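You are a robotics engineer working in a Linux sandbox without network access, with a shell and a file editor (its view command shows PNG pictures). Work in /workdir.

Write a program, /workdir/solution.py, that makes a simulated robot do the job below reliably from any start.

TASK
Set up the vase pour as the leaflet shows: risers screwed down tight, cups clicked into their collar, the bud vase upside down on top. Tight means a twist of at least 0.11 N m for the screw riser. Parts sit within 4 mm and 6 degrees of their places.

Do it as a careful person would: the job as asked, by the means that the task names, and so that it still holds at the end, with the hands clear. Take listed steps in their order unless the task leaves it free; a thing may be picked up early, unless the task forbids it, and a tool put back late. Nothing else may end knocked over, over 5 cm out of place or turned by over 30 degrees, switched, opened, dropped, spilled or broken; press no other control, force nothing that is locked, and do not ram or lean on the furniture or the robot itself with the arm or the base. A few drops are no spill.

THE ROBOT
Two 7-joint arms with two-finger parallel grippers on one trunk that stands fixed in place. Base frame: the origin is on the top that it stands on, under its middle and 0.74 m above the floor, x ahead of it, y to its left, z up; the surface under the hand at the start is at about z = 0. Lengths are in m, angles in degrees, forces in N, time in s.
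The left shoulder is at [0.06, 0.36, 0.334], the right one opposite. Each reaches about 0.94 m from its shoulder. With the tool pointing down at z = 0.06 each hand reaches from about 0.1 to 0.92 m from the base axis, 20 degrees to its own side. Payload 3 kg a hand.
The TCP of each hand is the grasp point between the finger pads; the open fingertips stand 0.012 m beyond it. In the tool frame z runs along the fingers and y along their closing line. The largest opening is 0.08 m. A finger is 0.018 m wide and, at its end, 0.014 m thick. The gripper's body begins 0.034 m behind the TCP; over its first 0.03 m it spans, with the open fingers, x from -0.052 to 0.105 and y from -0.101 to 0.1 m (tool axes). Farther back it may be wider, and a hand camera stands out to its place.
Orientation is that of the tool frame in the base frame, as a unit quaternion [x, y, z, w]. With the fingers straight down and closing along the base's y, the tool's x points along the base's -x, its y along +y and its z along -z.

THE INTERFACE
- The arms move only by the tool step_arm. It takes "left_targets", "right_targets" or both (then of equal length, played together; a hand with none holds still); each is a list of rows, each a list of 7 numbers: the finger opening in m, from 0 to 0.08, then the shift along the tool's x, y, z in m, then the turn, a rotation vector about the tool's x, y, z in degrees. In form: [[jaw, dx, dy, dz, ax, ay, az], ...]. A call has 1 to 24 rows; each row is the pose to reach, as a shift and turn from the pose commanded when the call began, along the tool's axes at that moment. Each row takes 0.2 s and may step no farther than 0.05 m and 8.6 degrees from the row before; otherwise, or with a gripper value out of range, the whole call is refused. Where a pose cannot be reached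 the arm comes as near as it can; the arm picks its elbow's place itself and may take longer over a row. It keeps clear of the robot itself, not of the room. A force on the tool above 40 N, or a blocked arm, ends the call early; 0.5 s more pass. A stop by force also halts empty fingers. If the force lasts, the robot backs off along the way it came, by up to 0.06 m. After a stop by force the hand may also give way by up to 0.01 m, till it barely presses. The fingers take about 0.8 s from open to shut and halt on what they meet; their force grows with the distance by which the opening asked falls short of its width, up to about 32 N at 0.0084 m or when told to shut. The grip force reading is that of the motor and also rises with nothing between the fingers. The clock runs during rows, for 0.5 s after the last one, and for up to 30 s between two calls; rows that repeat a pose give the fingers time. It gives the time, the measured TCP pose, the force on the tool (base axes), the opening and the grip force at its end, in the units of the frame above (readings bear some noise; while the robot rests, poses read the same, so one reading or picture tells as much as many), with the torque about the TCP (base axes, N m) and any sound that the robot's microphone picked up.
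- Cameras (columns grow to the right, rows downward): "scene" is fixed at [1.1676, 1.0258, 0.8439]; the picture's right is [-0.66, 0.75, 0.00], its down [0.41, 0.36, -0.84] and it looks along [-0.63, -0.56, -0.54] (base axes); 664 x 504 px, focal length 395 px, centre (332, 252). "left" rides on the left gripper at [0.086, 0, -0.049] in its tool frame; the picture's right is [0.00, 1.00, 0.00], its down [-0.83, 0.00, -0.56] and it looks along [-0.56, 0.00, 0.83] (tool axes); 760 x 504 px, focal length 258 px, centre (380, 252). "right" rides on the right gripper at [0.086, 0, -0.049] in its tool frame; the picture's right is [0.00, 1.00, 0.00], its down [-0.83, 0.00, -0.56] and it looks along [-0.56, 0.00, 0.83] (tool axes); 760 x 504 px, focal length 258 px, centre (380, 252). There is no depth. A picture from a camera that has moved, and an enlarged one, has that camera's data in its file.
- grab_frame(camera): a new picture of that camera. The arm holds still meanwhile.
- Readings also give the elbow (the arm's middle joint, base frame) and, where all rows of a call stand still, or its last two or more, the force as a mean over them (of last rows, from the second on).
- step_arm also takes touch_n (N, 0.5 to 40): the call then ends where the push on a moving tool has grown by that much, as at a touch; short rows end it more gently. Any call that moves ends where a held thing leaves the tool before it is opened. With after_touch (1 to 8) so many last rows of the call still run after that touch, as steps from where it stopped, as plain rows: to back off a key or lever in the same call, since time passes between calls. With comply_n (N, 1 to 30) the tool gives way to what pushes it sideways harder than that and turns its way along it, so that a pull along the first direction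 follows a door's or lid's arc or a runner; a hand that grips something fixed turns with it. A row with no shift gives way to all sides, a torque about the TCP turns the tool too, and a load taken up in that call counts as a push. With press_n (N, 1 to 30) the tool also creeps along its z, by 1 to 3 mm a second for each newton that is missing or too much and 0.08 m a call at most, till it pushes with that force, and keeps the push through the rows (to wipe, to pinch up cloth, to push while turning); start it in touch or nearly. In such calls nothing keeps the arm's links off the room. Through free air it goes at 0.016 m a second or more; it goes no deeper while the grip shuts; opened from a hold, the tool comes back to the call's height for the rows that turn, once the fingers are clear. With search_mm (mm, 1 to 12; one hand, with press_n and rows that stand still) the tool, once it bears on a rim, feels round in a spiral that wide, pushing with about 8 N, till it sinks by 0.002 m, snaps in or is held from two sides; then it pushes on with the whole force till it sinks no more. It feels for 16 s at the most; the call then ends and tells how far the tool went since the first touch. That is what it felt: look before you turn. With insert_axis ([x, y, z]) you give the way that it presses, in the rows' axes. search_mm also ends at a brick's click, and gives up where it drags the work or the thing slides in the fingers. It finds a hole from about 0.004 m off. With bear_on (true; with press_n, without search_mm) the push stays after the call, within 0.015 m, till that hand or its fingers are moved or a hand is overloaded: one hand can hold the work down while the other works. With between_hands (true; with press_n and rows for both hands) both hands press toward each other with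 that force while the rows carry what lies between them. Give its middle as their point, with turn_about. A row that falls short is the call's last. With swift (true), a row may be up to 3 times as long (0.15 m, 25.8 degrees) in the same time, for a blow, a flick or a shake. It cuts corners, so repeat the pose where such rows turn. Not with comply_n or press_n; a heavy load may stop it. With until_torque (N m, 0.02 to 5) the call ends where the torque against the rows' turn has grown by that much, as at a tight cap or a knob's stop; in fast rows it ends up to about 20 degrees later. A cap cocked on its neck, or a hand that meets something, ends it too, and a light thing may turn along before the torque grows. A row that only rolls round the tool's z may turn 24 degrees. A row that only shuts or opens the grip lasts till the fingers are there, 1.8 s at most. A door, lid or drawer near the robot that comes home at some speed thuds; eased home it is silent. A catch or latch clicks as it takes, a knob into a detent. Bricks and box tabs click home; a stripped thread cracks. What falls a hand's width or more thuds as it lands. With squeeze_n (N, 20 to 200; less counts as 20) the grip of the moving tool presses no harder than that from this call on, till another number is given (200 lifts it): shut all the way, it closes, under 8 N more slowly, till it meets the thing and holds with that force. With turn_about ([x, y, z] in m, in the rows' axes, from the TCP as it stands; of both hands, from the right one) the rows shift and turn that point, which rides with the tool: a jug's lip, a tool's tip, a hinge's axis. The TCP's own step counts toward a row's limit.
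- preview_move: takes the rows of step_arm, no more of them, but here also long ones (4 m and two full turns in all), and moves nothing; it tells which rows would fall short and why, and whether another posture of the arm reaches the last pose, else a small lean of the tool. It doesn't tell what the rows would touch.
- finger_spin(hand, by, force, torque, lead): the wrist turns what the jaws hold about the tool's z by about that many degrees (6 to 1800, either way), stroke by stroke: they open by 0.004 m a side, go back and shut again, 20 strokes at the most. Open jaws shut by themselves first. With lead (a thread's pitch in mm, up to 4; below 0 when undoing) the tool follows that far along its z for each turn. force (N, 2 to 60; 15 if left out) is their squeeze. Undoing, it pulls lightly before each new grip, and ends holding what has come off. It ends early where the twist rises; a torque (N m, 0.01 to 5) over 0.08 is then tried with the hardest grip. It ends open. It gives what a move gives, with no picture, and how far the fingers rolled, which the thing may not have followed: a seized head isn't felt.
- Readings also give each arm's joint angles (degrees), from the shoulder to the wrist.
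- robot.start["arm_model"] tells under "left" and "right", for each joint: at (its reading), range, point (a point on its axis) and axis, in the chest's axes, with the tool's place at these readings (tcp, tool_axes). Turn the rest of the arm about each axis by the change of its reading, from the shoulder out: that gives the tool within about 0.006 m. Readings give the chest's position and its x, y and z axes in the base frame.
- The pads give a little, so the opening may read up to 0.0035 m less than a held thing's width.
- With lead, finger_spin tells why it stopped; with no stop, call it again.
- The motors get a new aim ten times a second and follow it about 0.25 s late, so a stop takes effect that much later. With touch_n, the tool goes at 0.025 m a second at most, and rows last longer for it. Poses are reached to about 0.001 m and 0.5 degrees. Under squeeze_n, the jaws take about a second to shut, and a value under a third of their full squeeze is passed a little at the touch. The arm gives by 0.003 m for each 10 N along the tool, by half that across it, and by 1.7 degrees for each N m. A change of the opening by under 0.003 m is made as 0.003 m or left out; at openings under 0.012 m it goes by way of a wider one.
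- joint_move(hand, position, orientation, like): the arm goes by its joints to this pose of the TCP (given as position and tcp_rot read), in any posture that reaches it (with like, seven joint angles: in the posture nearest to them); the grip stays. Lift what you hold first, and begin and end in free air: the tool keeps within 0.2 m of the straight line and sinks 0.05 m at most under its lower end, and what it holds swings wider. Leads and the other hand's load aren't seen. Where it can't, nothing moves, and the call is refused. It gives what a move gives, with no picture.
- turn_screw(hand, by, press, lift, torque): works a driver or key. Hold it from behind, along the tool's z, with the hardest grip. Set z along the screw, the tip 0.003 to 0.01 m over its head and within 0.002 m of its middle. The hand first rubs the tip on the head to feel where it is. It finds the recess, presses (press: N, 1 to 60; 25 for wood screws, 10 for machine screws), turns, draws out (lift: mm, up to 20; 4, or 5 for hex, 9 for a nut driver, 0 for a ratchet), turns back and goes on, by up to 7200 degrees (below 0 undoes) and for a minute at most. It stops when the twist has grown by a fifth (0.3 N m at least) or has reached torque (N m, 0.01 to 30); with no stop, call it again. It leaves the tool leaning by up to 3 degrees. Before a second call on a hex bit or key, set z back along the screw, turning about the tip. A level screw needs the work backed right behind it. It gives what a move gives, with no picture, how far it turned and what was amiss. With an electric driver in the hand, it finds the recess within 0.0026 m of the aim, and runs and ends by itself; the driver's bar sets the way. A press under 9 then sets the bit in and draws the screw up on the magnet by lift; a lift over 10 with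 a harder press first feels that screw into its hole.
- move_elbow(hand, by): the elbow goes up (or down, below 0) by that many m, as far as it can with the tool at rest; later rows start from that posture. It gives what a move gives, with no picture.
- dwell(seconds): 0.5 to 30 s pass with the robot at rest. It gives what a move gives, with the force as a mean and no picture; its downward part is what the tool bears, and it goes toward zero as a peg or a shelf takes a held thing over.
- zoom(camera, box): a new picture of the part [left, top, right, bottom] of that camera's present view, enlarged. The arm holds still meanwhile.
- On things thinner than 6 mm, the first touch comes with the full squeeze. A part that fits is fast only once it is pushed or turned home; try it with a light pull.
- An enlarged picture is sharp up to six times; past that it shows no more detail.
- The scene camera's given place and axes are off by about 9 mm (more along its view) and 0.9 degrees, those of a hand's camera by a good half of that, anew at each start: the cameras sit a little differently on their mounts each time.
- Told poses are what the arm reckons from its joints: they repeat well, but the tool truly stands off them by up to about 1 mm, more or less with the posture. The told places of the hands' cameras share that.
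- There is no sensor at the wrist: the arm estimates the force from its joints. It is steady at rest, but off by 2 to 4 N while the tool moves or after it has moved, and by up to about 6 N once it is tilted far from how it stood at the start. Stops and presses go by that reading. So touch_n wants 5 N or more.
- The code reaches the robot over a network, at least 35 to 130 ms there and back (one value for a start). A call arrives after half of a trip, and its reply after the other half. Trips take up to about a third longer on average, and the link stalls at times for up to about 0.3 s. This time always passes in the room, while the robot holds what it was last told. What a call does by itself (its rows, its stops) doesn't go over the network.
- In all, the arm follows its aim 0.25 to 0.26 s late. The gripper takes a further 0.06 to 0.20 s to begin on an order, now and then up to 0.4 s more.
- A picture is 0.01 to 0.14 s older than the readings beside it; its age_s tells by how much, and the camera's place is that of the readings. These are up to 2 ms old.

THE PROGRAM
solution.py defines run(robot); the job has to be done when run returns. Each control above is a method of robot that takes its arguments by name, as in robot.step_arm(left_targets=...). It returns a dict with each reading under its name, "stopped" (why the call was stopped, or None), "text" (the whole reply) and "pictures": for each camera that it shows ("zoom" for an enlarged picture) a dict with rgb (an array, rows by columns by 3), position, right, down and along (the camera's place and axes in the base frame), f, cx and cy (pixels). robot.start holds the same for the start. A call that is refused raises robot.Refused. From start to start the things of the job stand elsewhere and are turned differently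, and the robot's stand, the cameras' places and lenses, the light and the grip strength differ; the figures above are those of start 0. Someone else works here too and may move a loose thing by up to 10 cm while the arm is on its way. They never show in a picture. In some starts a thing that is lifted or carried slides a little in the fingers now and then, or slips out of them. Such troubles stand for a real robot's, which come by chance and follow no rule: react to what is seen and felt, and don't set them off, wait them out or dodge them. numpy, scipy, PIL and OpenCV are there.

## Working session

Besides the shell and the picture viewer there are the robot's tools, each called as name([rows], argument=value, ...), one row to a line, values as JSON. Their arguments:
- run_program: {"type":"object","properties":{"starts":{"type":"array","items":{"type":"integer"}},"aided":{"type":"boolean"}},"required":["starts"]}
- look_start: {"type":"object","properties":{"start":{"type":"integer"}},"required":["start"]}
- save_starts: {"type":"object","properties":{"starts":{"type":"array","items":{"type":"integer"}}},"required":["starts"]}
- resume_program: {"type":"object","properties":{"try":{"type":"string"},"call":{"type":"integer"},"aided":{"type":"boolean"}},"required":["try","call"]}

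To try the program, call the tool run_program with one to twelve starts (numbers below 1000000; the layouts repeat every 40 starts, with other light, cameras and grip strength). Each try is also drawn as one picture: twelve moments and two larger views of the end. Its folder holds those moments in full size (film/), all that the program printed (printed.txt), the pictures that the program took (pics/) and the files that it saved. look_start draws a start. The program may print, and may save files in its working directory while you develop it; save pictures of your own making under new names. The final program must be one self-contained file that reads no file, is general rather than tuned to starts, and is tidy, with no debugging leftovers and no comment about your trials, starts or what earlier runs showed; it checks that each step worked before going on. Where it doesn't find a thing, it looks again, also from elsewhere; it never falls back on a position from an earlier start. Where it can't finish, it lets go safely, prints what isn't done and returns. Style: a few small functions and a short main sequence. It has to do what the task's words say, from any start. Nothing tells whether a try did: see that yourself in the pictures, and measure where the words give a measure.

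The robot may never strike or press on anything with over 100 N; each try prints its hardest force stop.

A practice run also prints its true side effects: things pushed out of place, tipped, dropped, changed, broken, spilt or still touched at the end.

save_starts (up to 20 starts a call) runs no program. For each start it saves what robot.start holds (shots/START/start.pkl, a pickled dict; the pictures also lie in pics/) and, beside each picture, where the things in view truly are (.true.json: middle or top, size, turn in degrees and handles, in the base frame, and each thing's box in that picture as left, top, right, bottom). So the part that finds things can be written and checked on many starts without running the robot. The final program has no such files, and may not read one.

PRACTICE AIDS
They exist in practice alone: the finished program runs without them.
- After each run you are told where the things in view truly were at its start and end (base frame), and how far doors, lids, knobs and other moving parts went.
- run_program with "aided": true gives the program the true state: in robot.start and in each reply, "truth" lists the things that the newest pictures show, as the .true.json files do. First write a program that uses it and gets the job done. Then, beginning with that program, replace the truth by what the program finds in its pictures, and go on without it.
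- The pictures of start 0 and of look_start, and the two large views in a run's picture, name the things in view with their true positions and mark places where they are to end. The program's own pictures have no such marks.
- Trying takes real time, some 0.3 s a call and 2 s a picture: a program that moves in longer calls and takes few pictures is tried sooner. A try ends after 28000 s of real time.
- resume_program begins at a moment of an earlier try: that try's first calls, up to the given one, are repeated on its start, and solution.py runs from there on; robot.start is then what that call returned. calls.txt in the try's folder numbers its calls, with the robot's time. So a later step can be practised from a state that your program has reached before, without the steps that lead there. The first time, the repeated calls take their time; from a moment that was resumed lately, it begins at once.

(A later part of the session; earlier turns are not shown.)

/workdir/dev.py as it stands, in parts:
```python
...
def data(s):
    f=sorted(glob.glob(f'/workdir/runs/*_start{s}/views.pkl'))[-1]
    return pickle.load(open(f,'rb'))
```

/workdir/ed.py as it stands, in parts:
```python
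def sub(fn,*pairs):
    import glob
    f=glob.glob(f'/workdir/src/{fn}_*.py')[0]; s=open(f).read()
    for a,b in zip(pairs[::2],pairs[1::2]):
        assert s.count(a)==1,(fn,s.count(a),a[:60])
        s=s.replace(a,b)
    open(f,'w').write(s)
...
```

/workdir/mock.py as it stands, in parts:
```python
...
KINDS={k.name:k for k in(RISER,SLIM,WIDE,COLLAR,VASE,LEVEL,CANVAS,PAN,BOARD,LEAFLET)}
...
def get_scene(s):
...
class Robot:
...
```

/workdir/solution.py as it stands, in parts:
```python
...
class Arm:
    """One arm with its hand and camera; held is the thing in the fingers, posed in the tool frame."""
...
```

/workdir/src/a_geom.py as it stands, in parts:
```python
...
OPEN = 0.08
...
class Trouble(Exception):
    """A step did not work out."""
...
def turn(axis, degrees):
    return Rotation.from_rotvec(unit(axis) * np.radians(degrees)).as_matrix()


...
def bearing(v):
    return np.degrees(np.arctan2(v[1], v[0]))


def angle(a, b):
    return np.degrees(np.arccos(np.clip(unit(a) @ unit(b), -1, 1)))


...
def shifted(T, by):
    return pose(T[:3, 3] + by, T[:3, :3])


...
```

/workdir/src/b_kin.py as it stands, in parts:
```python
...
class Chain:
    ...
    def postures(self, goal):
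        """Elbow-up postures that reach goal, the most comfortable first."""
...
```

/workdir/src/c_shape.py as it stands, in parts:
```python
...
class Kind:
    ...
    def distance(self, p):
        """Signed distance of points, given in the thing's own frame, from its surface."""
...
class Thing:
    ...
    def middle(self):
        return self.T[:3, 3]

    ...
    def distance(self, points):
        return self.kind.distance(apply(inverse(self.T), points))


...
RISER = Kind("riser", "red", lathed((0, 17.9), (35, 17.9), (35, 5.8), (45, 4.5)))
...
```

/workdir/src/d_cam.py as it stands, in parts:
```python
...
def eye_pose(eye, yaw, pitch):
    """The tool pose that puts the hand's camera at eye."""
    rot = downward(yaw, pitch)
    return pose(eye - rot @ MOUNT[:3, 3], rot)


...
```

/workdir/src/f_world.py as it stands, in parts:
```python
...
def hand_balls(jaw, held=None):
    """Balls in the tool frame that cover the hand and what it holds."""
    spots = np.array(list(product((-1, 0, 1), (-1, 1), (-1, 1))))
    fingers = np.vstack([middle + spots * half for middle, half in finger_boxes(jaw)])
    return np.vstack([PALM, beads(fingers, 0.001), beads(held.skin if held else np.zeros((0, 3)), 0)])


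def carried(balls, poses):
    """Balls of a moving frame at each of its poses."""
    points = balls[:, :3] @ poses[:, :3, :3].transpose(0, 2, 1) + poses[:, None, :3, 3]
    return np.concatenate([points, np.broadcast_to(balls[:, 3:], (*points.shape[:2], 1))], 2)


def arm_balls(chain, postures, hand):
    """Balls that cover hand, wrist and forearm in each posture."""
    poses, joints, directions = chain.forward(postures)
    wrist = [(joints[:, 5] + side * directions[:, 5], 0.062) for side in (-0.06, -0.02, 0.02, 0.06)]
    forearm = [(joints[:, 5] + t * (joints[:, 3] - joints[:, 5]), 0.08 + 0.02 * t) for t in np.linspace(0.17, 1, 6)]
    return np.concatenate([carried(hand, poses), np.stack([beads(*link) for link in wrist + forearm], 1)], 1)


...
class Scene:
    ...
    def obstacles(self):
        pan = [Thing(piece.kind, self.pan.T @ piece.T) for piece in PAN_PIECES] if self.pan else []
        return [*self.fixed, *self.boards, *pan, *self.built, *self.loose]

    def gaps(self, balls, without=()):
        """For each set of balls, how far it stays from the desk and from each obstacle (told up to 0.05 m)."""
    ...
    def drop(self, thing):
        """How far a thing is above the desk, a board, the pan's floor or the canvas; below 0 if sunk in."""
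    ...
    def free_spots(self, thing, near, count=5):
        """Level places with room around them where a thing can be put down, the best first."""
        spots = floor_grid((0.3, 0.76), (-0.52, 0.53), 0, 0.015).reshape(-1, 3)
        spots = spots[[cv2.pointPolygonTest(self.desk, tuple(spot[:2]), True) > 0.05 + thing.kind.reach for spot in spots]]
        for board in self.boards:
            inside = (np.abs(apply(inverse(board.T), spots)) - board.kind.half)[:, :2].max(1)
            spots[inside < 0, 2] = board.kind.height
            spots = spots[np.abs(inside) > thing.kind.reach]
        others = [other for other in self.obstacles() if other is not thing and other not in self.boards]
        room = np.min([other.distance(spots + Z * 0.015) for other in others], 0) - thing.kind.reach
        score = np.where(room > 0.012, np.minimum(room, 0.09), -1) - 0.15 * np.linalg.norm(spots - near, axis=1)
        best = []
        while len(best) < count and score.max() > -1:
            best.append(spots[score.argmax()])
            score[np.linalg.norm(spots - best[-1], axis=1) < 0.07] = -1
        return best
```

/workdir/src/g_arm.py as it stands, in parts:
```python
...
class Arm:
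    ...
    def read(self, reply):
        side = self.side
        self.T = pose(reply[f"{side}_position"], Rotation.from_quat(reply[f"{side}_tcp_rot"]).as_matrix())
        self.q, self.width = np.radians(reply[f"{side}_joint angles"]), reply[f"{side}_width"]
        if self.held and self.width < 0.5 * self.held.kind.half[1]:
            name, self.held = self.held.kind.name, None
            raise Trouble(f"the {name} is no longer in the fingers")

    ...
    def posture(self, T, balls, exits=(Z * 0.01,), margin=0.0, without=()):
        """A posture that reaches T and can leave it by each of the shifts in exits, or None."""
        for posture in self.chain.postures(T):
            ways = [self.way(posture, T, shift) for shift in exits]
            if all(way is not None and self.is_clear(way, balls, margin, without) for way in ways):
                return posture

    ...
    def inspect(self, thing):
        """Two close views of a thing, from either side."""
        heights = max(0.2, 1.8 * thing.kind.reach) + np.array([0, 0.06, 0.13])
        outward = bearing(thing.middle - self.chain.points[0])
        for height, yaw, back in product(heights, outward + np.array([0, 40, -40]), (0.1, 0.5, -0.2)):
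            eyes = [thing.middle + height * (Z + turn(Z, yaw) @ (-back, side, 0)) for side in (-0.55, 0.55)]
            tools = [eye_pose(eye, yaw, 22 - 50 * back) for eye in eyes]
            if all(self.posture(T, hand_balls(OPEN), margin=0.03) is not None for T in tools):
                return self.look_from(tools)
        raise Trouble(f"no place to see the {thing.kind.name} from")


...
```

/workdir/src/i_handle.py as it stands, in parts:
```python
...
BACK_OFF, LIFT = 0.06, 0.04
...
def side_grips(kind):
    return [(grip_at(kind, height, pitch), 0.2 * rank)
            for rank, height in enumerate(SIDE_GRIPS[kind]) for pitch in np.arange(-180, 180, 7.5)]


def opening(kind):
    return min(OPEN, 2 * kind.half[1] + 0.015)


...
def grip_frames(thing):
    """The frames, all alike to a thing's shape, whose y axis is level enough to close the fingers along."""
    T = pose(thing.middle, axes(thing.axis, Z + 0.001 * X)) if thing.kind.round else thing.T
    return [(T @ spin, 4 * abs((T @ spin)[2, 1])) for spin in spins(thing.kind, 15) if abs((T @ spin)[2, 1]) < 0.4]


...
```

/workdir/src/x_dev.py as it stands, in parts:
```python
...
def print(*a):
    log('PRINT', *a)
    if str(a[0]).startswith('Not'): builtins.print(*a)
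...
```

```bash
cd /workdir && cat src/j_job.py src/x_dev.py mock.py mall.sh build.py ed.py
```

```text
# ---------------------------------------------------------------- the steps of the leaflet

def loose(scene, kind):
    things = [thing for thing in scene.loose if thing.kind is kind]
    if not things:
        raise Trouble(f"no {kind.name} is in sight")
    return things


def accept(scene, thing):
    scene.loose.remove(thing)
    scene.built.append(thing)


def elbow_room(scene, thing):
    return min(other.distance(thing.skin).min() for other in [*scene.loose, *scene.fixed, scene.pan] if other is not thing)


def mount_riser(arms, scene, stud):
    """Slips a riser over a stud and leaves the open fingers round it."""
    risers = sorted(loose(scene, RISER), key=lambda riser: -elbow_room(scene, riser) - 0.1 * (riser.axis[2] > 0.9))
    arm, riser = stand_up(arms, risers[0])
    locate(arm, scene.pan)
    goals = goal_frames(RISER, scene.on_pan(*stud[:2], THREAD_START + RISER.height / 2))
    depth = STUD_TIP - THREAD_START
    pick(arm, riser, end_grips(RISER), goals, depth)
    if lower(arm, tool := hover(arm, goals, depth), depth) > depth / 2:
        arm.call("step_arm", **arm.rows([arm.T] * 3), press_n=8, search_mm=4, insert_axis=(-arm.T[2, :3]).tolist())
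        if arm.T[2, 3] - tool[2, 3] > depth / 2:
            raise Trouble("the riser did not slip over its stud")
    riser = let_go(arm)
    back_off(arm)
    return arm, riser


def screw_down(arm, riser):
    """Turns a riser that sits on its stud till the twist rises."""
    grip = grip_at(RISER, END_GRIP[RISER], 0)
    frame, posture = plan_put(arm, RISER, grip, goal_frames(RISER, pose(riser.middle)), 0.0)
    reach_for(arm, riser, frame @ grip, posture)
    for _ in range(3):
        reply = arm.call("finger_spin", hand=arm.side, by=1200, torque=0.25, lead=THREAD_PITCH * 1000)
        if "twist" in reply["text"]:
            break
    arm.jaw = arm.width
    back_off(arm)


def fit_riser(arms, scene, stud):
    there = [riser for riser in loose(scene, RISER) if flat_gap(riser.middle, apply(scene.pan.T, stud)) < 0.006]
    arm, riser = (arm_for(arms, there[0].middle), there[0]) if there else mount_riser(arms, scene, stud)
    screw_down(arm, riser)
    locate(arm, riser)
    if abs(riser.middle[2] - RISER.height / 2 - NUT_TOP) > 0.003:
        raise Trouble("the riser is not down on its nut")
    accept(scene, riser)


def recover(arms, scene):
    """Puts down what is held, frees the hands and looks over the desk anew."""
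    for arm in arms:
        if arm.held:
            arm.move(shifted(arm.T, LIFT * Z))
            spots = scene.free_spots(arm.held, arm.T[:3, 3])
            put_down(arm, resting_frames(arm.held.kind, spots, (0, 90, -90)))
        elif arm.T[2, 3] < 0.14:
            arm.set_jaw(max(arm.jaw, min(OPEN, arm.width + 0.015)))
            back_off(arm)
    survey(arms, scene)


def attempt(step, arms, scene, *arguments):
    """Does a step; after trouble it sorts things out and tries again."""
    trouble = None
    for _ in range(10):
        try:
            if isinstance(trouble, Blocked) and not any(arm.held for arm in arms):
                make_room(arms, scene, trouble.point)
            elif trouble:
                recover(arms, scene)
            return step(arms, scene, *arguments)
        except Trouble as latest:
            trouble = latest
            print("Trying again:", trouble)
    raise trouble


def run(robot):
    scene = Scene()
    arms = [Arm(robot, side, scene) for side in ("right", "left")]
    steps = [("look over the desk", survey),
             *(("screw a riser down", fit_riser, stud) for stud in STUDS)]
    for k, (_, step, *arguments) in enumerate(steps):
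        try:
            attempt(step, arms, scene, *arguments)
        except Trouble as trouble:
            print(f"Not done ({trouble}):", "; ".join(name for name, *_ in steps[k:]))
            break
    for arm in arms:
        arm.park()


# ---- development logging
import pickle, time, base64, traceback, builtins
LOGF = open('log.txt', 'w'); DEV = dict(truth=[], clock=0, n=0, views=[], arms=None)
def log(*a):
    builtins.print('%d|%.0f' % (DEV['n'], DEV['clock']), *a, file=LOGF, flush=True)
def print(*a):
    log('PRINT', *a)
    if str(a[0]).startswith('Not'): builtins.print(*a)
TN = {'riser': 'screw riser', 'slim cup': 'slim cup', 'wide cup': 'wide cup', 'collar': 'cup collar', 'vase': 'bud vase', 'level': 'pocket level', 'canvas': 'white canvas', 'pan': 'drip pan'}
def mm(v): return '[' + ' '.join('%.1f' % (x * 1000) for x in v) + ']'
def versus(th):
    s = '%s %s tilt %.1f yaw %.1f' % (th.kind.name, mm(th.middle), angle(th.axis, Z), bearing(th.axis if th.kind.round else th.T[:3, 0]))
    T = [t for t in DEV['truth'] if t['name'] == TN.get(th.kind.name)]
    if T:
        t = min(T, key=lambda t: np.linalg.norm(t['centre'] - th.middle))
        s += ' | err %s tilt %s yaw %s' % (mm(th.middle - t['centre'] + (0.004 * Z if th.kind is PAN else 0)), t['tilt'], t['yaw'])
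    return s
def wrapfn(owner, name, after):
    inner = owner[name] if isinstance(owner, dict) else getattr(owner, name)
    def outer(*a, **k):
        r = inner(*a, **k); after(r, *a, **k); return r
    owner.__setitem__(name, outer) if isinstance(owner, dict) else setattr(owner, name, outer)
class Spy:
    def __init__(s, robot): s.robot = robot; s.start = robot.start; s.Refused = robot.Refused
    def __getattr__(s, name):
        def f(**k):
            DEV['n'] += 1
            try: r = getattr(s.robot, name)(**k)
            except s.Refused as e:
                log('  REFUSED', name, e); raise
            DEV['clock'] = r.get('clock', DEV['clock'])
            if r.get('truth') and name == 'grab_frame': DEV['truth'] = r['truth']
            if name != 'grab_frame':
                sides = [x for x in ('right', 'left') if x + '_targets' in k or k.get('hand') == x]
                extra = [l for l in r['text'].split('\n') if l and not l.startswith(('left_', 'right_', 'chest', 'clock', 'head', 'left joints', 'right joints'))]
                opt = {a: b for a, b in k.items() if a not in ('left_targets', 'right_targets', 'hand', 'position', 'orientation', 'like', 'insert_axis')}
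                log('  ', name, opt or '', *('%s %s w%.1f F%s Tz%s' % (x[0], mm(r[x + '_position']), r[x + '_width'] * 1000, r[x + '_force'], r[x + '_wrist_torque'][2]) for x in sides), extra or '')
            return r
        return f
G = globals()
wrapfn(G, 'refit', lambda r, th, v, d: log('refit', versus(r[0]), 'sup %.2f' % r[1], 'moved', mm(r[0].middle - th.middle)))
wrapfn(G, 'plan_pick', lambda r, arm, th, *a: log('plan', arm.side, th.kind.name, 'tool tilt %.0f cam z %.2f pitch %.0f at %s' % (angle((r[1] @ r[0])[:3, 2], -Z), (r[1] @ r[0])[2, 0], angle(r[0][:3, 2], -Z), mm((r[1] @ r[0])[:3, 3]))))
wrapfn(G, 'sight_held', lambda r, arm, v: log('held', 'changed %.1f' % (r * 1000), 'in tool', mm(arm.held.middle), 'pitch %.1f' % np.degrees(np.arctan2(arm.held.axis[0], -arm.held.axis[2])), versus(Thing(arm.held.kind, arm.T @ arm.held.T))))
wrapfn(G, 'lower', lambda r, *a, **k: log('lowered, above goal %.1f' % (r * 1000)))
wrapfn(G, 'survey', lambda r, arms, sc: log('survey', *('\n     ' + versus(t) for t in [sc.pan, *sc.loose])))
def save_state(arms, scene, tag):
    def tt(t): return (t.kind.name, t.T, t.kind.half)
    st = dict(cam=[(a.fix, a.gain) for a in arms], pan=scene.pan.T, desk=scene.desk, **{k: [tt(t) for t in getattr(scene, k)] for k in ('fixed', 'boards', 'built', 'loose')})
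    pickle.dump(st, open('state_%s_call%d.pkl' % (tag, DEV['n']), 'wb'))
def load_state(arms, scene, blob):
    st = pickle.loads(base64.b64decode(blob)); K = {k.name: k for k in (*PARTS, PAN, BOARD, LEAFLET)}
    for a, (f, g) in zip(arms, st['cam']): a.fix, a.gain = f, g; a.jaw = OPEN if a.width > 0.078 else a.width
    scene.pan, scene.desk = Thing(PAN, st['pan']), st['desk']
    for k in ('fixed', 'boards', 'built', 'loose'):
        setattr(scene, k, [Thing(K[n], T) if n in K else cuboid((0, 0, 0), 2 * h, T) for n, T, h in st[k]])
_attempt, _run = attempt, run
def attempt(step, arms, scene, *a):
    k = DEV['k'] = DEV.get('k', -1) + 1
    if STATE and k == 0: load_state(arms, scene, STATE)
    if not FIRST <= k <= LAST or k in SKIP: return
    log('=== STEP', k, step.__name__, 'cpu %.0f' % time.process_time())
    _attempt(step, arms, scene, *a); save_state(arms, scene, k)
def run(robot):
    try: _run(Spy(robot))
    except Exception:
        log(traceback.format_exc()); raise
    log('END cpu %.0f' % time.process_time())
import sys,pickle,time,os,glob,types,traceback
m=types.ModuleType('sol'); sys.modules['sol']=m; G=m.__dict__
for f in sorted(glob.glob('/workdir/src/[a-w]_*.py')): exec(compile(open(f).read(),f,'exec'),G)
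globals().update({k:v for k,v in G.items() if not k.startswith('__')})
from dev import data
KINDS={k.name:k for k in(RISER,SLIM,WIDE,COLLAR,VASE,LEVEL,CANVAS,PAN,BOARD,LEAFLET)}
NAMES={'screw riser':RISER,'slim cup':SLIM,'wide cup':WIDE,'cup collar':COLLAR,'bud vase':VASE,'pocket level':LEVEL,'white canvas':CANVAS}
def get_scene(s):
    fn=f'cache/scene{s}.pkl'
    if os.path.exists(fn): return pickle.load(open(fn,'rb'))
    out,truth,start=data(s); F=pickle.load(open(f'cache/fix{s}.pkl','rb'))
    sides=[[View.of(p,OPEN,*F[sd]) for sd,tag,p in out if sd==side and (tag=='sur' or (s<12 and tag=='cal' and False))] for side in('right','left')]
    sc=Scene()
    map_room(sc,sides[0]+sides[1],[View.of(p,OPEN,*F[sd]) for sd,tag,p in out if tag=='cal'])
    found=[]; find_parts(sc,sides,found)
    for t in truth:
        k=NAMES.get(t['name'])
        if k and not any(f.kind is k and np.linalg.norm(f.middle-t['centre'])<0.008 for f in found):
            print(s,'from truth',t['name'],t['centre'],t['tilt'])
            if k is VASE: found=[f for f in found if f.kind is not k]
            found.append(Thing(k,pose(t['centre'],axes(turn(Z,t['yaw']-90)@turn(Y,t['tilt'])@Z))))
    for f in found:
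        if abs(f.axis[2])>0.99: f.T=pose(f.middle,axes(Z*f.axis[2],f.T[:3,0]))
    sc.loose=found
    pickle.dump(sc,open(fn,'wb')); return pickle.load(open(fn,'rb'))
class Refused(Exception): pass
class Robot:
    Refused=Refused
    def __init__(s,start):
        s.start=start; s.K={k:Chain(start,k) for k in('left','right')}; s.q={k:np.radians(start[k+'_joint angles']) for k in s.K}; s.w={k:0.08 for k in s.K}; s.t=0; s.n=0; s.pics=0
        s.start=dict(start,**s.reply())
    def T(s,k): return s.K[k].forward(s.q[k][None])[0][0]
    def reply(s,**kw):
        r={'stopped':None,'text':'','clock':s.t}
        for k in s.K:
            T=s.T(k); r.update({k+'_position':T[:3,3],k+'_tcp_rot':Rotation.from_matrix(T[:3,:3]).as_quat(),k+'_joint angles':np.degrees(s.q[k]),k+'_width':s.w[k],k+'_force':[0,0,0],k+'_mean force':[0,0,0],k+'_wrist_torque':[0,0,0]})
        return dict(r,**kw)
    def step_arm(s,left_targets=None,right_targets=None,**kw):
        for k,rows in(('left',left_targets),('right',right_targets)):
            if rows:
                assert len(rows)<=24
                T0=s.T(k); P=[T0@pose(r[1:4],Rotation.from_rotvec(r[4:],degrees=True).as_matrix()) for r in rows]
                for A,B in zip([T0]+P,P):
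                    assert np.linalg.norm((A-B)[:3,3])<=0.05 and Rotation.from_matrix(A[:3,:3].T@B[:3,:3]).magnitude()<=np.radians(8.6)
                    q,ok=s.K[k].solve(s.q[k][None],B,12); s.q[k]=q[0]
                    if not ok[0] or s.K[k].room(q[0])<0: print('   !! row not reached',k,s.K[k].room(q[0]))
                jaw=rows[-1][0]
                if jaw==0 and s.w[k]>0.062 or jaw==0 and not s.arms[k].held:
                    T=s.T(k); ys=np.arange(0.045,0,-0.0002); w=0
                    for th in s.scene.loose:
                        d=th.distance(apply(T,ys[:,None,None]*Y+np.outer((-0.006,0.003,0.012),Z))).min(1)
                        if (d<0).any(): w=max(w,2*ys[(d<0).argmax()])
                    if not s.arms[k].held: s.w[k]=w
                elif jaw>0: s.w[k]=jaw
                n=len(rows)
        s.t+=0.6+0.2*n; s.n+=1; return s.reply()
    def joint_move(s,hand,position,orientation,like):
        q,ok=s.K[hand].solve(np.radians(like)[None],pose(position,Rotation.from_quat(orientation).as_matrix()),12); assert ok[0]
        s.q[hand]=q[0]; s.t+=2.2; s.n+=1; return s.reply()
    def finger_spin(s,hand,**kw):
        s.t+=165; s.w[hand]=0.055
        th=min(s.scene.loose,key=lambda t:np.linalg.norm(t.middle-s.T(hand)[:3,3])); th.T=shifted(th.T,-0.008*Z)
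        return s.reply(text='twist',stopped='the twist at the wrist rose',**{'fingers rolled':2100})
    def dwell(s,seconds): s.t+=seconds; return s.reply()
def trial(s,verbose=False):
    sc0=get_scene(s); _,_,start=data(s); R=Robot(start); R.arms={}
    def survey(arms,scene):
        for a in arms: R.arms[a.side]=a
        R.scene=scene
        if not scene.pan:
            scene.__dict__.update(sc0.__dict__)
            for t in [*scene.loose,scene.pan,*scene.boards]: t.kind=KINDS[t.kind.name]
    G['survey']=survey
    def look(self): R.pics+=1; return None
    G['Arm'].look=look; G['vacated']=lambda *a:False; G['sight_held']=lambda *a:0; G['follow_pan']=lambda *a:None
    G['refit']=lambda th,v,d:(th,1); G['vial_up']=lambda *a:True
    if verbose:
        if 'pp0' not in G: G['pp0']=G['plan_pick']
        def pp(arm,thing,grips,goals,depth):
            t=time.time(); r=G['pp0'](arm,thing,grips,goals,depth); T=r[1]@r[0]
            print('   pick',arm.side,thing.kind.name,np.round(thing.middle,3),'tilt %.0f'%angle(thing.axis,Z),'tool tilt %.0f'%angle(T[:3,2],-Z),'cam z %.2f'%T[2,0],'pitch %.0f'%angle(r[0][:3,2],-Z),'t %.1f'%(time.time()-t)); return r
        G['plan_pick']=pp
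    t=time.time(); G['run'](R); print(s,'sim %.0f s, calls %d, pics %d, cpu %.0f'%(R.t,R.n,R.pics,time.time()-t),'built',len(R.scene.built),flush=True)
if __name__=='__main__':
    for s in [a for a in sys.argv[1:] if a!='-v']:
        try: trial(int(s),'-v' in sys.argv)
        except Exception: traceback.print_exc()
(python3 mock.py 0 2 4 6 8 10 12 14 16 $1 > o1.txt 2>&1 &  python3 mock.py 1 3 5 7 9 11 13 15 $1 > o2.txt 2>&1; wait); cat o1.txt o2.txt | uniq -c | cut -c5-200
# usage: build.py final | build.py [first last [statefile]] [skip=..]
import sys,glob,base64,subprocess
src=''.join(open(f).read() for f in sorted(glob.glob('/workdir/src/[a-w]_*.py')))
a=[x for x in sys.argv[1:] if '=' not in x]; o=dict(x.split('=') for x in sys.argv[1:] if '=' in x)
if a[:1]!=['final']:
    first,last=(int(a[0]),int(a[1])) if a else (0,99)
    state=base64.b64encode(open(a[2],'rb').read()).decode() if len(a)>2 else ''
    src+=open('/workdir/src/x_dev.py').read()+f"FIRST, LAST, SKIP, STATE = {first}, {last}, [{o.get('skip','')}], {state!r}\n"
    if 'extra' in o: src+=open(o['extra']).read()
open('/workdir/solution.py','w').write(src)
subprocess.run('cd /tmp; python3 /workdir/lint.py /workdir/solution.py',shell=True)
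def sub(fn,*pairs):
    import glob
    f=glob.glob(f'/workdir/src/{fn}_*.py')[0]; s=open(f).read()
    for a,b in zip(pairs[::2],pairs[1::2]):
        assert s.count(a)==1,(fn,s.count(a),a[:60])
        s=s.replace(a,b)
    open(f,'w').write(s)
def cut(fn,start,end,new):
    import glob
    f=glob.glob(f'/workdir/src/{fn}_*.py')[0]; s=open(f).read()
    assert s.count(start)==1,(fn,s.count(start),start)
    a=s.index(start); b=s.index(end,a+1) if end else len(s)
    open(f,'w').write(s[:a]+new+s[b:])
```

```bash
cd /workdir && ls; ls runs; ls shots | head -30; ls start0/pics; cat t8.py; cat dev.py; nproc
```

```text
build.py
cache
cal9.pkl
dev.py
ed.py
fixes.pkl
found0.pkl
found1.pkl
found10.pkl
found11.pkl
found2.pkl
found3.pkl
found4.pkl
found5.pkl
found6.pkl
found7.pkl
found8.pkl
found9.pkl
lib0.py
lint.py
m.png
m2.png
mall.sh
mock.py
mont.py
o.txt
o1.txt
o2.txt
pads.pkl
pics
pv.py
runs
shots
solution.py
src
start0
t.py
t2.py
t3.py
t4.py
t5.py
t6.py
t7.py
t8.py
t9.py
tv.py
002_start0
003_start0
003_start1
003_start2
004_start0
004_start1
004_start2
004_start3
005_start2
006_start3
007_start1
007_start4
007_start9
008_start1
008_start4
008_start9
009_start9
010_start9
011_start9
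012_start0
012_start1
012_start10
012_start11
012_start2
012_start3
012_start4
012_start5
012_start6
012_start7
012_start8
012_start9
013_start12
013_start13
013_start14
013_start15
013_start16
013_start17
013_start18
013_start19
014_start12
014_start13
014_start14
014_start15
014_start16
015_start0
015_start14
0
1
10
11
12
13
14
15
16
17
18
19
2
3
4
5
6
7
8
9
000_left.json
000_left.png
000_right.json
000_right.png
000_scene.json
000_scene.png
exec(open('mock.py').read().split("if __name__")[0])
from PIL import Image
ims=[]
for s in map(int,sys.argv[1:]):
    sc=get_scene(s); im=np.full((330,500,3),255,np.uint8)
    def px(p): return np.int32(np.c_[(0.72-p[:,1])*350,(0.92-p[:,0])*350])
    cv2.polylines(im,[px(sc.desk[:,0])],True,(150,100,50),1)
    for t in [*sc.fixed,*sc.boards,sc.pan,*sc.loose]:
        cv2.polylines(im,[cv2.convexHull(px(t.skin))],True,{'red':(255,0,0),'green':(0,200,0),'blue':(0,0,255),'level':(0,100,0)}.get(t.kind.paint,(0,0,0)),1)
    cv2.putText(im,str(s),(5,20),0,0.7,(0,0,0)); ims.append(im)
while len(ims)%3: ims.append(ims[0]*0)
Image.fromarray(np.vstack([np.hstack(ims[i:i+3]) for i in range(0,len(ims),3)])).save('m.png')
import pickle,glob,time,sys,os
def load(*names):
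    g=sys._getframe(1).f_globals
    for n in names:
        f=glob.glob(f'/workdir/src/{n}_*.py')[0]
        exec(compile(open(f).read(),f,'exec'),g)
def data(s):
    f=sorted(glob.glob(f'/workdir/runs/*_start{s}/views.pkl'))[-1]
    return pickle.load(open(f,'rb'))
2
```

View /workdir/start0/pics/000_scene.png

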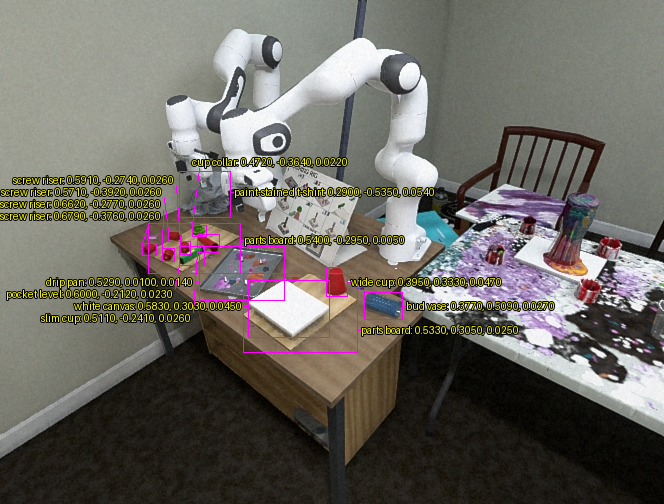

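```bash
cd /workdir && cat > t10.py <<'E'
exec(open('mock.py').read().split("if __name__")[0])
for s in map(int,sys.argv[1:]):
    sc=get_scene(s); _,_,start=data(s); R=Robot(start)
    arms=[Arm(R,k,sc) for k in('right','left')]
    for th in sc.loose:
        arm=arms[0] if th.middle[1]<0.1 else arms[1]
        outward=bearing(th.middle-arm.chain.points[0]); res=[]
        for yaw,back in product(outward+np.array([0,40,-40]),(0.1,0.5,-0.2)):
            eyes=[th.middle+0.2*(Z+turn(Z,yaw)@(-back,side,0)) for side in(-.55,.55)]
            tools=[eye_pose(e,yaw,22-50*back) for e in eyes]
            r=''
            for T in tools:
                ps=arm.chain.postures(T)
                if not ps: r+='R '; continue
                g=sc.gaps(arm_balls(arm.chain,np.array(ps[:1]),hand_balls(OPEN)))[0]
                k=g.argmin(); r+='%d:%.0f '%(k,g[k]*1000) if g[k]<=0.03 else 'ok '
            res.append(r)
        print(s,th.kind.name,np.round(th.middle,3),'|'.join(res))
    print([(i+1,o.kind.name,np.round(o.middle,2).tolist()) for i,o in enumerate(sc.obstacles())][:9])
E
python3 t10.py 0 2
```

```text
0 canvas [0.583 0.304 0.046] ok ok |ok ok |ok ok |ok ok |ok ok |ok ok |ok ok |ok ok |ok ok 
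0 wide cup [0.393 0.334 0.045] ok ok |ok ok |ok ok |ok ok |ok R |ok ok |ok ok |R ok |ok ok 
0 vase [0.376 0.511 0.026] ok ok |ok ok |ok ok |ok ok |ok R |ok ok |ok ok |R ok |ok ok 
0 slim cup [ 0.512 -0.24   0.027] ok ok |ok ok |ok ok |ok ok |ok ok |ok ok |ok ok |ok ok |ok ok 
0 riser [ 0.592 -0.274  0.028] ok ok |ok ok |ok ok |ok ok |ok ok |ok ok |ok ok |ok ok |ok ok 
0 riser [ 0.571 -0.393  0.028] 2:9 ok |2:14 ok |2:5 ok |ok ok |ok ok |ok ok |2:1 ok |ok ok |2:-58 ok 
0 riser [ 0.679 -0.376  0.028] 2:28 ok |ok ok |R R |ok ok |ok ok |R ok |2:9 ok |ok ok |2:-50 R 
0 riser [ 0.663 -0.276  0.028] ok ok |ok ok |R R |ok ok |ok ok |R ok |ok ok |ok ok |ok R 
0 collar [ 0.472 -0.363  0.023] ok ok |ok ok |ok ok |ok ok |ok 2:-16 |ok ok |6:-19 ok |6:-4 ok |2:-23 ok 
0 level [ 0.6   -0.213  0.026] ok ok |ok ok |ok ok |ok ok |ok ok |ok ok |ok ok |ok ok |ok ok 
[(1, 'leaflet', [0.19, 0.04, 0.13]), (2, 'obstacle', [0.5, -0.68, 0.5]), (3, 'obstacle', [0.58, 0.3, 0.03]), (4, 'obstacle', [0.05, -0.36, 0.07]), (5, 'obstacle', [0.05, 0.36, 0.07]), (6, 'obstacle', [0.38, -0.54, 0.09]), (7, 'board', [0.54, -0.29, 0.0]), (8, 'board', [0.53, 0.31, 0.0]), (9, 'obstacle', [0.53, 0.01, 0.0])]
2 canvas [0.634 0.351 0.046] ok ok |ok ok |ok ok |ok ok |ok ok |R ok |ok ok |ok ok |ok R 
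2 wide cup [0.484 0.415 0.046] ok ok |ok ok |ok ok |ok ok |ok ok |ok ok |ok ok |ok ok |ok ok 
2 vase [0.368 0.304 0.056] ok ok |ok ok |ok ok |ok ok |ok R |ok ok |1:26 ok |R ok |ok ok 
2 slim cup [ 0.51  -0.18   0.067] ok ok |ok ok |ok ok |ok ok |ok ok |ok ok |ok ok |ok ok |ok ok 
2 riser [ 0.523 -0.317  0.027] ok 21:28 |ok ok |ok ok |ok ok |ok ok |ok 21:16 |6:-2 ok |6:-1 ok |2:-31 ok 
2 riser [ 0.693 -0.244  0.027] ok ok |ok ok |R R |ok ok |ok ok |R ok |ok ok |ok ok |ok R 
2 riser [ 0.635 -0.28   0.033] ok ok |ok ok |ok ok |ok ok |ok ok |R ok |ok ok |ok ok |2:-1 R 
2 riser [ 0.698 -0.173  0.027] ok ok |ok ok |R R |R ok |ok ok |R ok |ok R |ok ok |ok R 
2 collar [ 0.535 -0.242  0.021] ok 21:30 |ok ok |ok ok |ok 21:10 |ok ok |ok 21:18 |6:28 ok |6:11 ok |ok ok 
2 level [ 0.625 -0.174  0.024] ok ok |ok ok |R R |ok ok |ok ok |R ok |ok ok |ok ok |ok R 
[(1, 'leaflet', [0.26, 0.02, 0.13]), (2, 'obstacle', [0.5, -0.63, 0.5]), (3, 'obstacle', [0.63, 0.35, 0.03]), (4, 'obstacle', [0.05, -0.36, 0.07]), (5, 'obstacle', [0.05, 0.36, 0.07]), (6, 'obstacle', [0.41, -0.48, 0.09]), (7, 'board', [0.59, -0.21, 0.0]), (8, 'board', [0.58, 0.35, 0.0]), (9, 'obstacle', [0.57, 0.06, 0.0])]
```

```bash
cd /workdir && python3 - <<'E'
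from ed import *
sub('g','raise Trouble(f"no place to see the {thing.kind.name} from")','raise Trouble(f"no place to see the {thing.kind.name} from {thing.middle} {self.side}")')
E
python3 mock.py 0 2 -v 2>&1 | uniq -c | cut -c1-200
```

```text
      1    pick right riser [ 0.679 -0.376  0.027] tilt 90 tool tilt 15 cam z -0.26 pitch 75 t 1.2
     10 Trying again: no place to see the riser from [ 0.64499818 -0.50499992  0.02050039] right
      1 Not done (no place to see the riser from [ 0.64499818 -0.50499992  0.02050039] right): screw a riser down; screw a riser down; screw a riser down; screw a riser down
      1 0 sim 35 s, calls 23, pics 4, cpu 6 built 0
      1    pick right riser [ 0.635 -0.28   0.031] tilt 0 tool tilt 0 cam z -0.00 pitch 0 t 0.1
      1    pick right riser [ 0.523 -0.317  0.027] tilt 90 tool tilt 30 cam z -0.50 pitch 60 t 1.0
     10 Trying again: no place to see the riser from [ 0.58499823 -0.44500001  0.0205005 ] right
      1 Not done (no place to see the riser from [ 0.58499823 -0.44500001  0.0205005 ] right): screw a riser down; screw a riser down; screw a riser down
      1 2 sim 240 s, calls 47, pics 13, cpu 8 built 1
```

```bash
cd /workdir && python3 - <<'E'
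from ed import *
sub('g','from {thing.middle} {self.side}")','from")',
'''        for height, yaw, back in product(heights, outward + np.array([0, 40, -40]), (0.1, 0.5, -0.2)):
            eyes = [thing.middle + height * (Z + turn(Z, yaw) @ (-back, side, 0)) for side in (-0.55, 0.55)]
''','''        for height, aside, yaw, back in product(heights, (0, 0.5, -0.5), outward + np.array([0, 40, -40]), (0.1, 0.5, -0.2)):
            eyes = [thing.middle + height * (Z + turn(Z, yaw) @ (-back, aside + side, 0)) for side in (-0.55, 0.55)]
''')
sub('f','''        room = np.min([other.distance(spots + Z * 0.015) for other in others], 0) - thing.kind.reach
''','''        room = np.min([np.minimum(other.distance(spots + Z * 0.015), other.distance(spots + Z * 0.25) - 0.09)
                       for other in others], 0) - thing.kind.reach
''')
E
bash mall.sh
```

```text
  1 0 sim 921 s, calls 166, pics 52, cpu 8 built 4
  1 2 sim 895 s, calls 148, pics 48, cpu 6 built 4
  4 Trying again: no room to handle the riser
  1 Trying again: nothing can be moved out of the way
  1 Trying again: no room to handle the riser
  1 Trying again: nothing can be moved out of the way
  1 Trying again: no room to handle the riser
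  1 Trying again: nothing can be moved out of the way
  1 Trying again: no room to handle the riser
  1 Not done (no room to handle the riser): screw a riser down
  1 4 sim 840 s, calls 209, pics 89, cpu 16 built 3
  1 Trying again: no room to handle the riser
  1 6 sim 957 s, calls 188, pics 60, cpu 13 built 4
  3 Trying again: no room to handle the riser
  1 Trying again: nothing can be moved out of the way
  1 Trying again: no room to handle the riser
  1 Trying again: nothing can be moved out of the way
  1 Trying again: no room to handle the riser
  1 Trying again: nothing can be moved out of the way
  1 Trying again: no room to handle the riser
  1 Trying again: nothing can be moved out of the way
  1 Trying again: no room to handle the riser
  1 Trying again: nothing can be moved out of the way
  1 Not done (nothing can be moved out of the way): screw a riser down
  1 8 sim 786 s, calls 178, pics 75, cpu 10 built 3
  1 10 sim 940 s, calls 173, pics 52, cpu 10 built 4
  1 Trying again: no room to handle the riser
  1 12 sim 953 s, calls 187, pics 58, cpu 10 built 4
  1 14 sim 922 s, calls 168, pics 52, cpu 9 built 4
  4 Trying again: no room to handle the riser
  1 Trying again: nothing can be moved out of the way
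  1 Trying again: no room to handle the riser
  1 Trying again: nothing can be moved out of the way
  1 Trying again: no room to handle the riser
  1 Trying again: nothing can be moved out of the way
  1 Trying again: no room to handle the riser
  1 Not done (no room to handle the riser): screw a riser down; screw a riser down; screw a riser down; screw a riser down
  1 16 sim 135 s, calls 78, pics 40, cpu 6 built 0
  1 1 sim 867 s, calls 130, pics 44, cpu 4 built 4
  1 Trying again: no room to handle the riser
  1 3 sim 945 s, calls 184, pics 58, cpu 9 built 4
  1 5 sim 922 s, calls 167, pics 52, cpu 9 built 4
  1 7 sim 929 s, calls 168, pics 52, cpu 9 built 4
  1 Trying again: no room to handle the riser
  1 9 sim 917 s, calls 165, pics 54, cpu 11 built 4
  1 Trying again: no room to handle the riser
  1 11 sim 949 s, calls 186, pics 60, cpu 10 built 4
  1 13 sim 922 s, calls 167, pics 52, cpu 7 built 4
  3 Trying again: no room to handle the riser
  1 15 sim 1000 s, calls 219, pics 72, cpu 13 built 4
```

```bash
cd /workdir && python3 mock.py 4 8 16 -v 2>&1 | uniq -c | cut -c1-200 | grep -v "^      1 Trying again: \(noth\)" | head -60; python3 t8.py 4 8 16 15 3 9
```

```text
      1    pick right riser [ 0.694 -0.283  0.028] tilt 95 tool tilt 35 cam z -0.57 pitch 60 t 1.7
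      1    pick right riser [ 0.69  -0.4    0.022] tilt 0 tool tilt 0 cam z -0.00 pitch 0 t 0.1
      1    pick right riser [ 0.634 -0.302  0.028] tilt 87 tool tilt 34 cam z 0.56 pitch 53 t 2.0
      1    pick right riser [ 0.63  -0.31   0.031] tilt 0 tool tilt 0 cam z -0.00 pitch 0 t 0.1
      1    pick right riser [ 0.559 -0.235  0.027] tilt 88 tool tilt 28 cam z -0.47 pitch 60 t 1.7
      1    pick right riser [ 0.6   -0.31   0.031] tilt 0 tool tilt 0 cam z -0.00 pitch 0 t 0.1
      1 Trying again: no room to handle the riser
      1    pick right slim cup [ 0.539 -0.164  0.026] tilt 89 tool tilt 1 cam z 0.02 pitch 90 t 0.5
      1 Trying again: no room to handle the riser
      1    pick right slim cup [ 0.547 -0.169  0.026] tilt 88 tool tilt 2 cam z 0.03 pitch 90 t 0.4
      1 Trying again: no room to handle the riser
      1    pick right level [ 0.695 -0.209  0.022] tilt 0 tool tilt 0 cam z 0.00 pitch 0 t 0.2
      1 Trying again: no room to handle the riser
      1 Trying again: no room to handle the riser
      1 Trying again: no room to handle the riser
      1 Trying again: no room to handle the riser
      1 Not done (no room to handle the riser): screw a riser down
      1 4 sim 840 s, calls 209, pics 89, cpu 16 built 3
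      1    pick right riser [ 0.749 -0.324  0.019] tilt 87 tool tilt 20 cam z -0.34 pitch 67 t 0.3
      1    pick right riser [ 0.69  -0.28   0.031] tilt 0 tool tilt 0 cam z -0.00 pitch 0 t 0.1
      1    pick right riser [ 0.553 -0.135  0.027] tilt 91 tool tilt 38 cam z 0.62 pitch 53 t 0.7
      1    pick right riser [ 0.69  -0.28   0.031] tilt 0 tool tilt 0 cam z -0.00 pitch 0 t 0.1
      1 Trying again: no room to handle the riser
      1    pick right level [ 0.665 -0.191  0.022] tilt 0 tool tilt 0 cam z 0.00 pitch 0 t 0.2
      1 Trying again: no room to handle the riser
      1    pick right riser [ 0.573 -0.254  0.029] tilt 84 tool tilt 6 cam z -0.10 pitch 90 t 0.7
      1    pick right riser [ 0.555 -0.16   0.027] tilt 90 tool tilt 30 cam z -0.50 pitch 60 t 1.0
      1    pick right riser [ 0.555 -0.16   0.031] tilt 0 tool tilt 0 cam z -0.00 pitch 0 t 0.1
      1 Trying again: no room to handle the riser
      1 Trying again: no room to handle the riser
      1 Trying again: no room to handle the riser
      1 Trying again: no room to handle the riser
      1 Trying again: no room to handle the riser
      1 Not done (nothing can be moved out of the way): screw a riser down
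      1 8 sim 786 s, calls 178, pics 75, cpu 10 built 3
      1 Trying again: no room to handle the riser
      1    pick right level [ 0.673 -0.276  0.022] tilt 0 tool tilt 0 cam z 0.00 pitch 0 t 0.4
      1 Trying again: no room to handle the riser
      1    pick right riser [ 0.657 -0.336  0.027] tilt 90 tool tilt 0 cam z -0.01 pitch 90 t 0.6
      1 Trying again: no room to handle the riser
      1    pick right riser [ 0.557 -0.318  0.028] tilt 88 tool tilt 17 cam z -0.29 pitch 105 t 0.3
      1 Trying again: no room to handle the riser
      1 Trying again: no room to handle the riser
      1 Trying again: no room to handle the riser
      1 Trying again: no room to handle the riser
      1 Not done (no room to handle the riser): screw a riser down; screw a riser down; screw a riser down; screw a riser down
      1 16 sim 135 s, calls 78, pics 40, cpu 6 built 0
```

View /workdir/m.png

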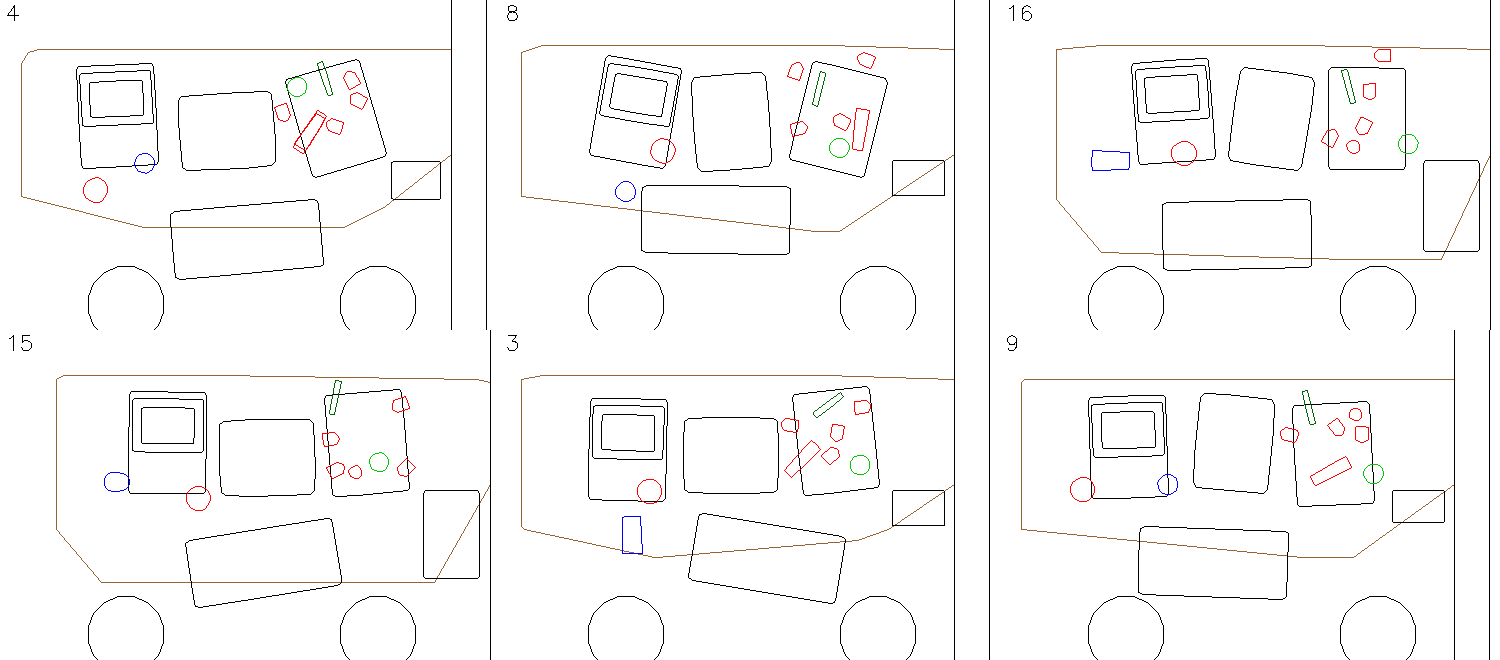

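```bash
cd /workdir && cat > t10.py <<'E'
exec(open('mock.py').read().split("if __name__")[0])
for s,xy in((4,(0.6,-0.09)),(8,(0.72,-0.17)),(16,(0.762,-0.374))):
    sc=get_scene(s); _,_,start=data(s); R=Robot(start)
    for t in [*sc.loose,sc.pan,*sc.boards]: t.kind=KINDS[t.kind.name]
    arms=[Arm(R,k,sc) for k in('right','left')]; arm=arms[0]
    th=min(sc.loose,key=lambda t:np.linalg.norm(t.middle[:2]-xy))
    print(s,th.kind.name,th.middle,th.axis,sc.drop(th))
    th.T=shifted(th.T,-Z*sc.drop(th))
    names=['desk']+[o.kind.name+str(np.round(o.middle,2)) for o in sc.obstacles() if o is not th]
    balls=hand_balls(opening(RISER))
    for grip,c in side_grips(RISER)[:48]:
        for fr,_ in grip_frames(th):
            T=fr@grip
            if T[2,2]<-0.8 and abs(T[2,1])<0.3:
                g=sc.gaps(carried(balls,T[None]),[th])[0]; k=g.argmin(); ps=arm.chain.postures(T)
                ok=arm.posture(T,balls,(-BACK_OFF*T[:3,2],LIFT*Z),without=[th]) is not None
                if abs(T[2,1])<0.1 or g[k]>0: print('  pitch %.0f'%angle(grip[:3,2],-Z),np.round(T[:3,2],2),np.round(T[:3,0],2),'gap %.1f'%(g[k]*1000),names[k],len(ps),ok)
E
python3 t10.py | cut -c1-150 | awk 'NR%2==1 || /riser \[/' | head -70
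```

```text
4 riser [ 0.59683528 -0.08958685  0.01712776] [-0.94446616 -0.32386932  0.05560878] -0.0018456203693906423
  pitch 112 [-0.41 -0.14 -0.9 ] [ 0.85  0.29 -0.43] gap -10.2 obstacle[ 0.55 -0.05  0.01] 6 False
  pitch 97 [-0.18 -0.06 -0.98] [ 0.93  0.32 -0.19] gap -10.9 obstacle[ 0.55 -0.05  0.01] 6 False
  pitch 82 [ 0.07  0.02 -1.  ] [0.94 0.32 0.08] gap -11.0 obstacle[ 0.55 -0.05  0.01] 5 False
  pitch 67 [ 0.31  0.11 -0.94] [0.89 0.31 0.33] gap -10.5 obstacle[ 0.55 -0.05  0.01] 4 False
  pitch 53 [ 0.53  0.18 -0.83] [0.78 0.27 0.56] gap -9.5 obstacle[ 0.55 -0.05  0.01] 4 False
  pitch 60 [ 0.43  0.15 -0.89] [-0.84 -0.29 -0.45] gap -24.3 slim cup[ 0.54 -0.16  0.03] 7 False
  pitch 75 [ 0.19  0.07 -0.98] [-0.93 -0.32 -0.2 ] gap -10.9 obstacle[ 0.55 -0.05  0.01] 7 False
  pitch 90 [-0.05 -0.02 -1.  ] [-0.94 -0.32  0.06] gap -11.0 obstacle[ 0.55 -0.05  0.01] 7 False
  pitch 105 [-0.3  -0.1  -0.95] [-0.9  -0.31  0.31] gap -10.6 obstacle[ 0.55 -0.05  0.01] 7 False
  pitch 120 [-0.52 -0.18 -0.84] [-0.79 -0.27  0.55] gap -9.6 obstacle[ 0.55 -0.05  0.01] 7 False
8 riser [ 0.7180109  -0.1270824   0.01827613] [ 0.94329972 -0.3307469  -0.02814463] 6.553202177426651e-05
  pitch 127 [ 0.55 -0.19 -0.81] [-0.76  0.27 -0.59] gap -0.8 level[ 0.67 -0.19  0.02] 4 False
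  pitch 112 [ 0.34 -0.12 -0.93] [-0.88  0.31 -0.36] gap -0.1 board[ 0.58 -0.25  0.  ] 7 False
  pitch 97 [ 0.1  -0.03 -0.99] [-0.94  0.33 -0.1 ] gap -0.4 board[ 0.58 -0.25  0.  ] 7 False
  pitch 82 [-0.15  0.05 -0.99] [-0.93  0.33  0.16] gap -1.1 board[ 0.58 -0.25  0.  ] 7 False
  pitch 67 [-0.39  0.13 -0.91] [-0.86  0.3   0.41] gap -0.9 board[ 0.58 -0.25  0.  ] 7 False
  pitch 60 [-0.49  0.17 -0.85] [ 0.8  -0.28 -0.52] gap -0.7 board[ 0.58 -0.25  0.  ] 0 False
  pitch 75 [-0.27  0.09 -0.96] [ 0.9  -0.32 -0.29] gap -1.0 board[ 0.58 -0.25  0.  ] 7 False
  pitch 90 [-0.03  0.01 -1.  ] [ 0.94 -0.33 -0.03] gap -1.0 board[ 0.58 -0.25  0.  ] 7 False
  pitch 105 [ 0.22 -0.08 -0.97] [ 0.92 -0.32  0.23] gap -0.4 board[ 0.58 -0.25  0.  ] 7 False
  pitch 120 [ 0.45 -0.16 -0.88] [ 0.83 -0.29  0.48] gap -0.0 board[ 0.58 -0.25  0.  ] 7 False
16 riser [ 0.76116507 -0.37360893  0.01873294] [6.26276950e-03 9.99980264e-01 4.98740140e-04] 0.0008243214111124872
  pitch 112 [ 0.    0.38 -0.92] [-0.01 -0.92 -0.38] gap -4.0 board[ 0.58 -0.33  0.  ] 7 False
  pitch 97 [-0.    0.13 -0.99] [-0.01 -0.99 -0.13] gap -2.2 board[ 0.58 -0.33  0.  ] 7 False
  pitch 82 [-0.   -0.13 -0.99] [-0.01 -0.99  0.13] gap -2.2 board[ 0.58 -0.33  0.  ] 7 False
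  pitch 67 [-0.   -0.38 -0.92] [-0.01 -0.92  0.38] gap -4.0 board[ 0.58 -0.33  0.  ] 7 False
  pitch 60 [-0.   -0.5  -0.87] [ 0.    0.87 -0.5 ] gap -4.6 board[ 0.58 -0.33  0.  ] 2 False
  pitch 75 [-0.   -0.26 -0.97] [ 0.01  0.97 -0.26] gap -3.2 board[ 0.58 -0.33  0.  ] 4 False
  pitch 90 [-0.  0. -1.] [0.01 1.   0.  ] gap -1.1 board[ 0.58 -0.33  0.  ] 5 False
  pitch 105 [ 0.    0.26 -0.97] [0.01 0.97 0.26] gap -3.2 board[ 0.58 -0.33  0.  ] 6 False
  pitch 120 [ 0.    0.5  -0.87] [0.01 0.87 0.5 ] gap -4.6 board[ 0.58 -0.33  0.  ] 7 False
```

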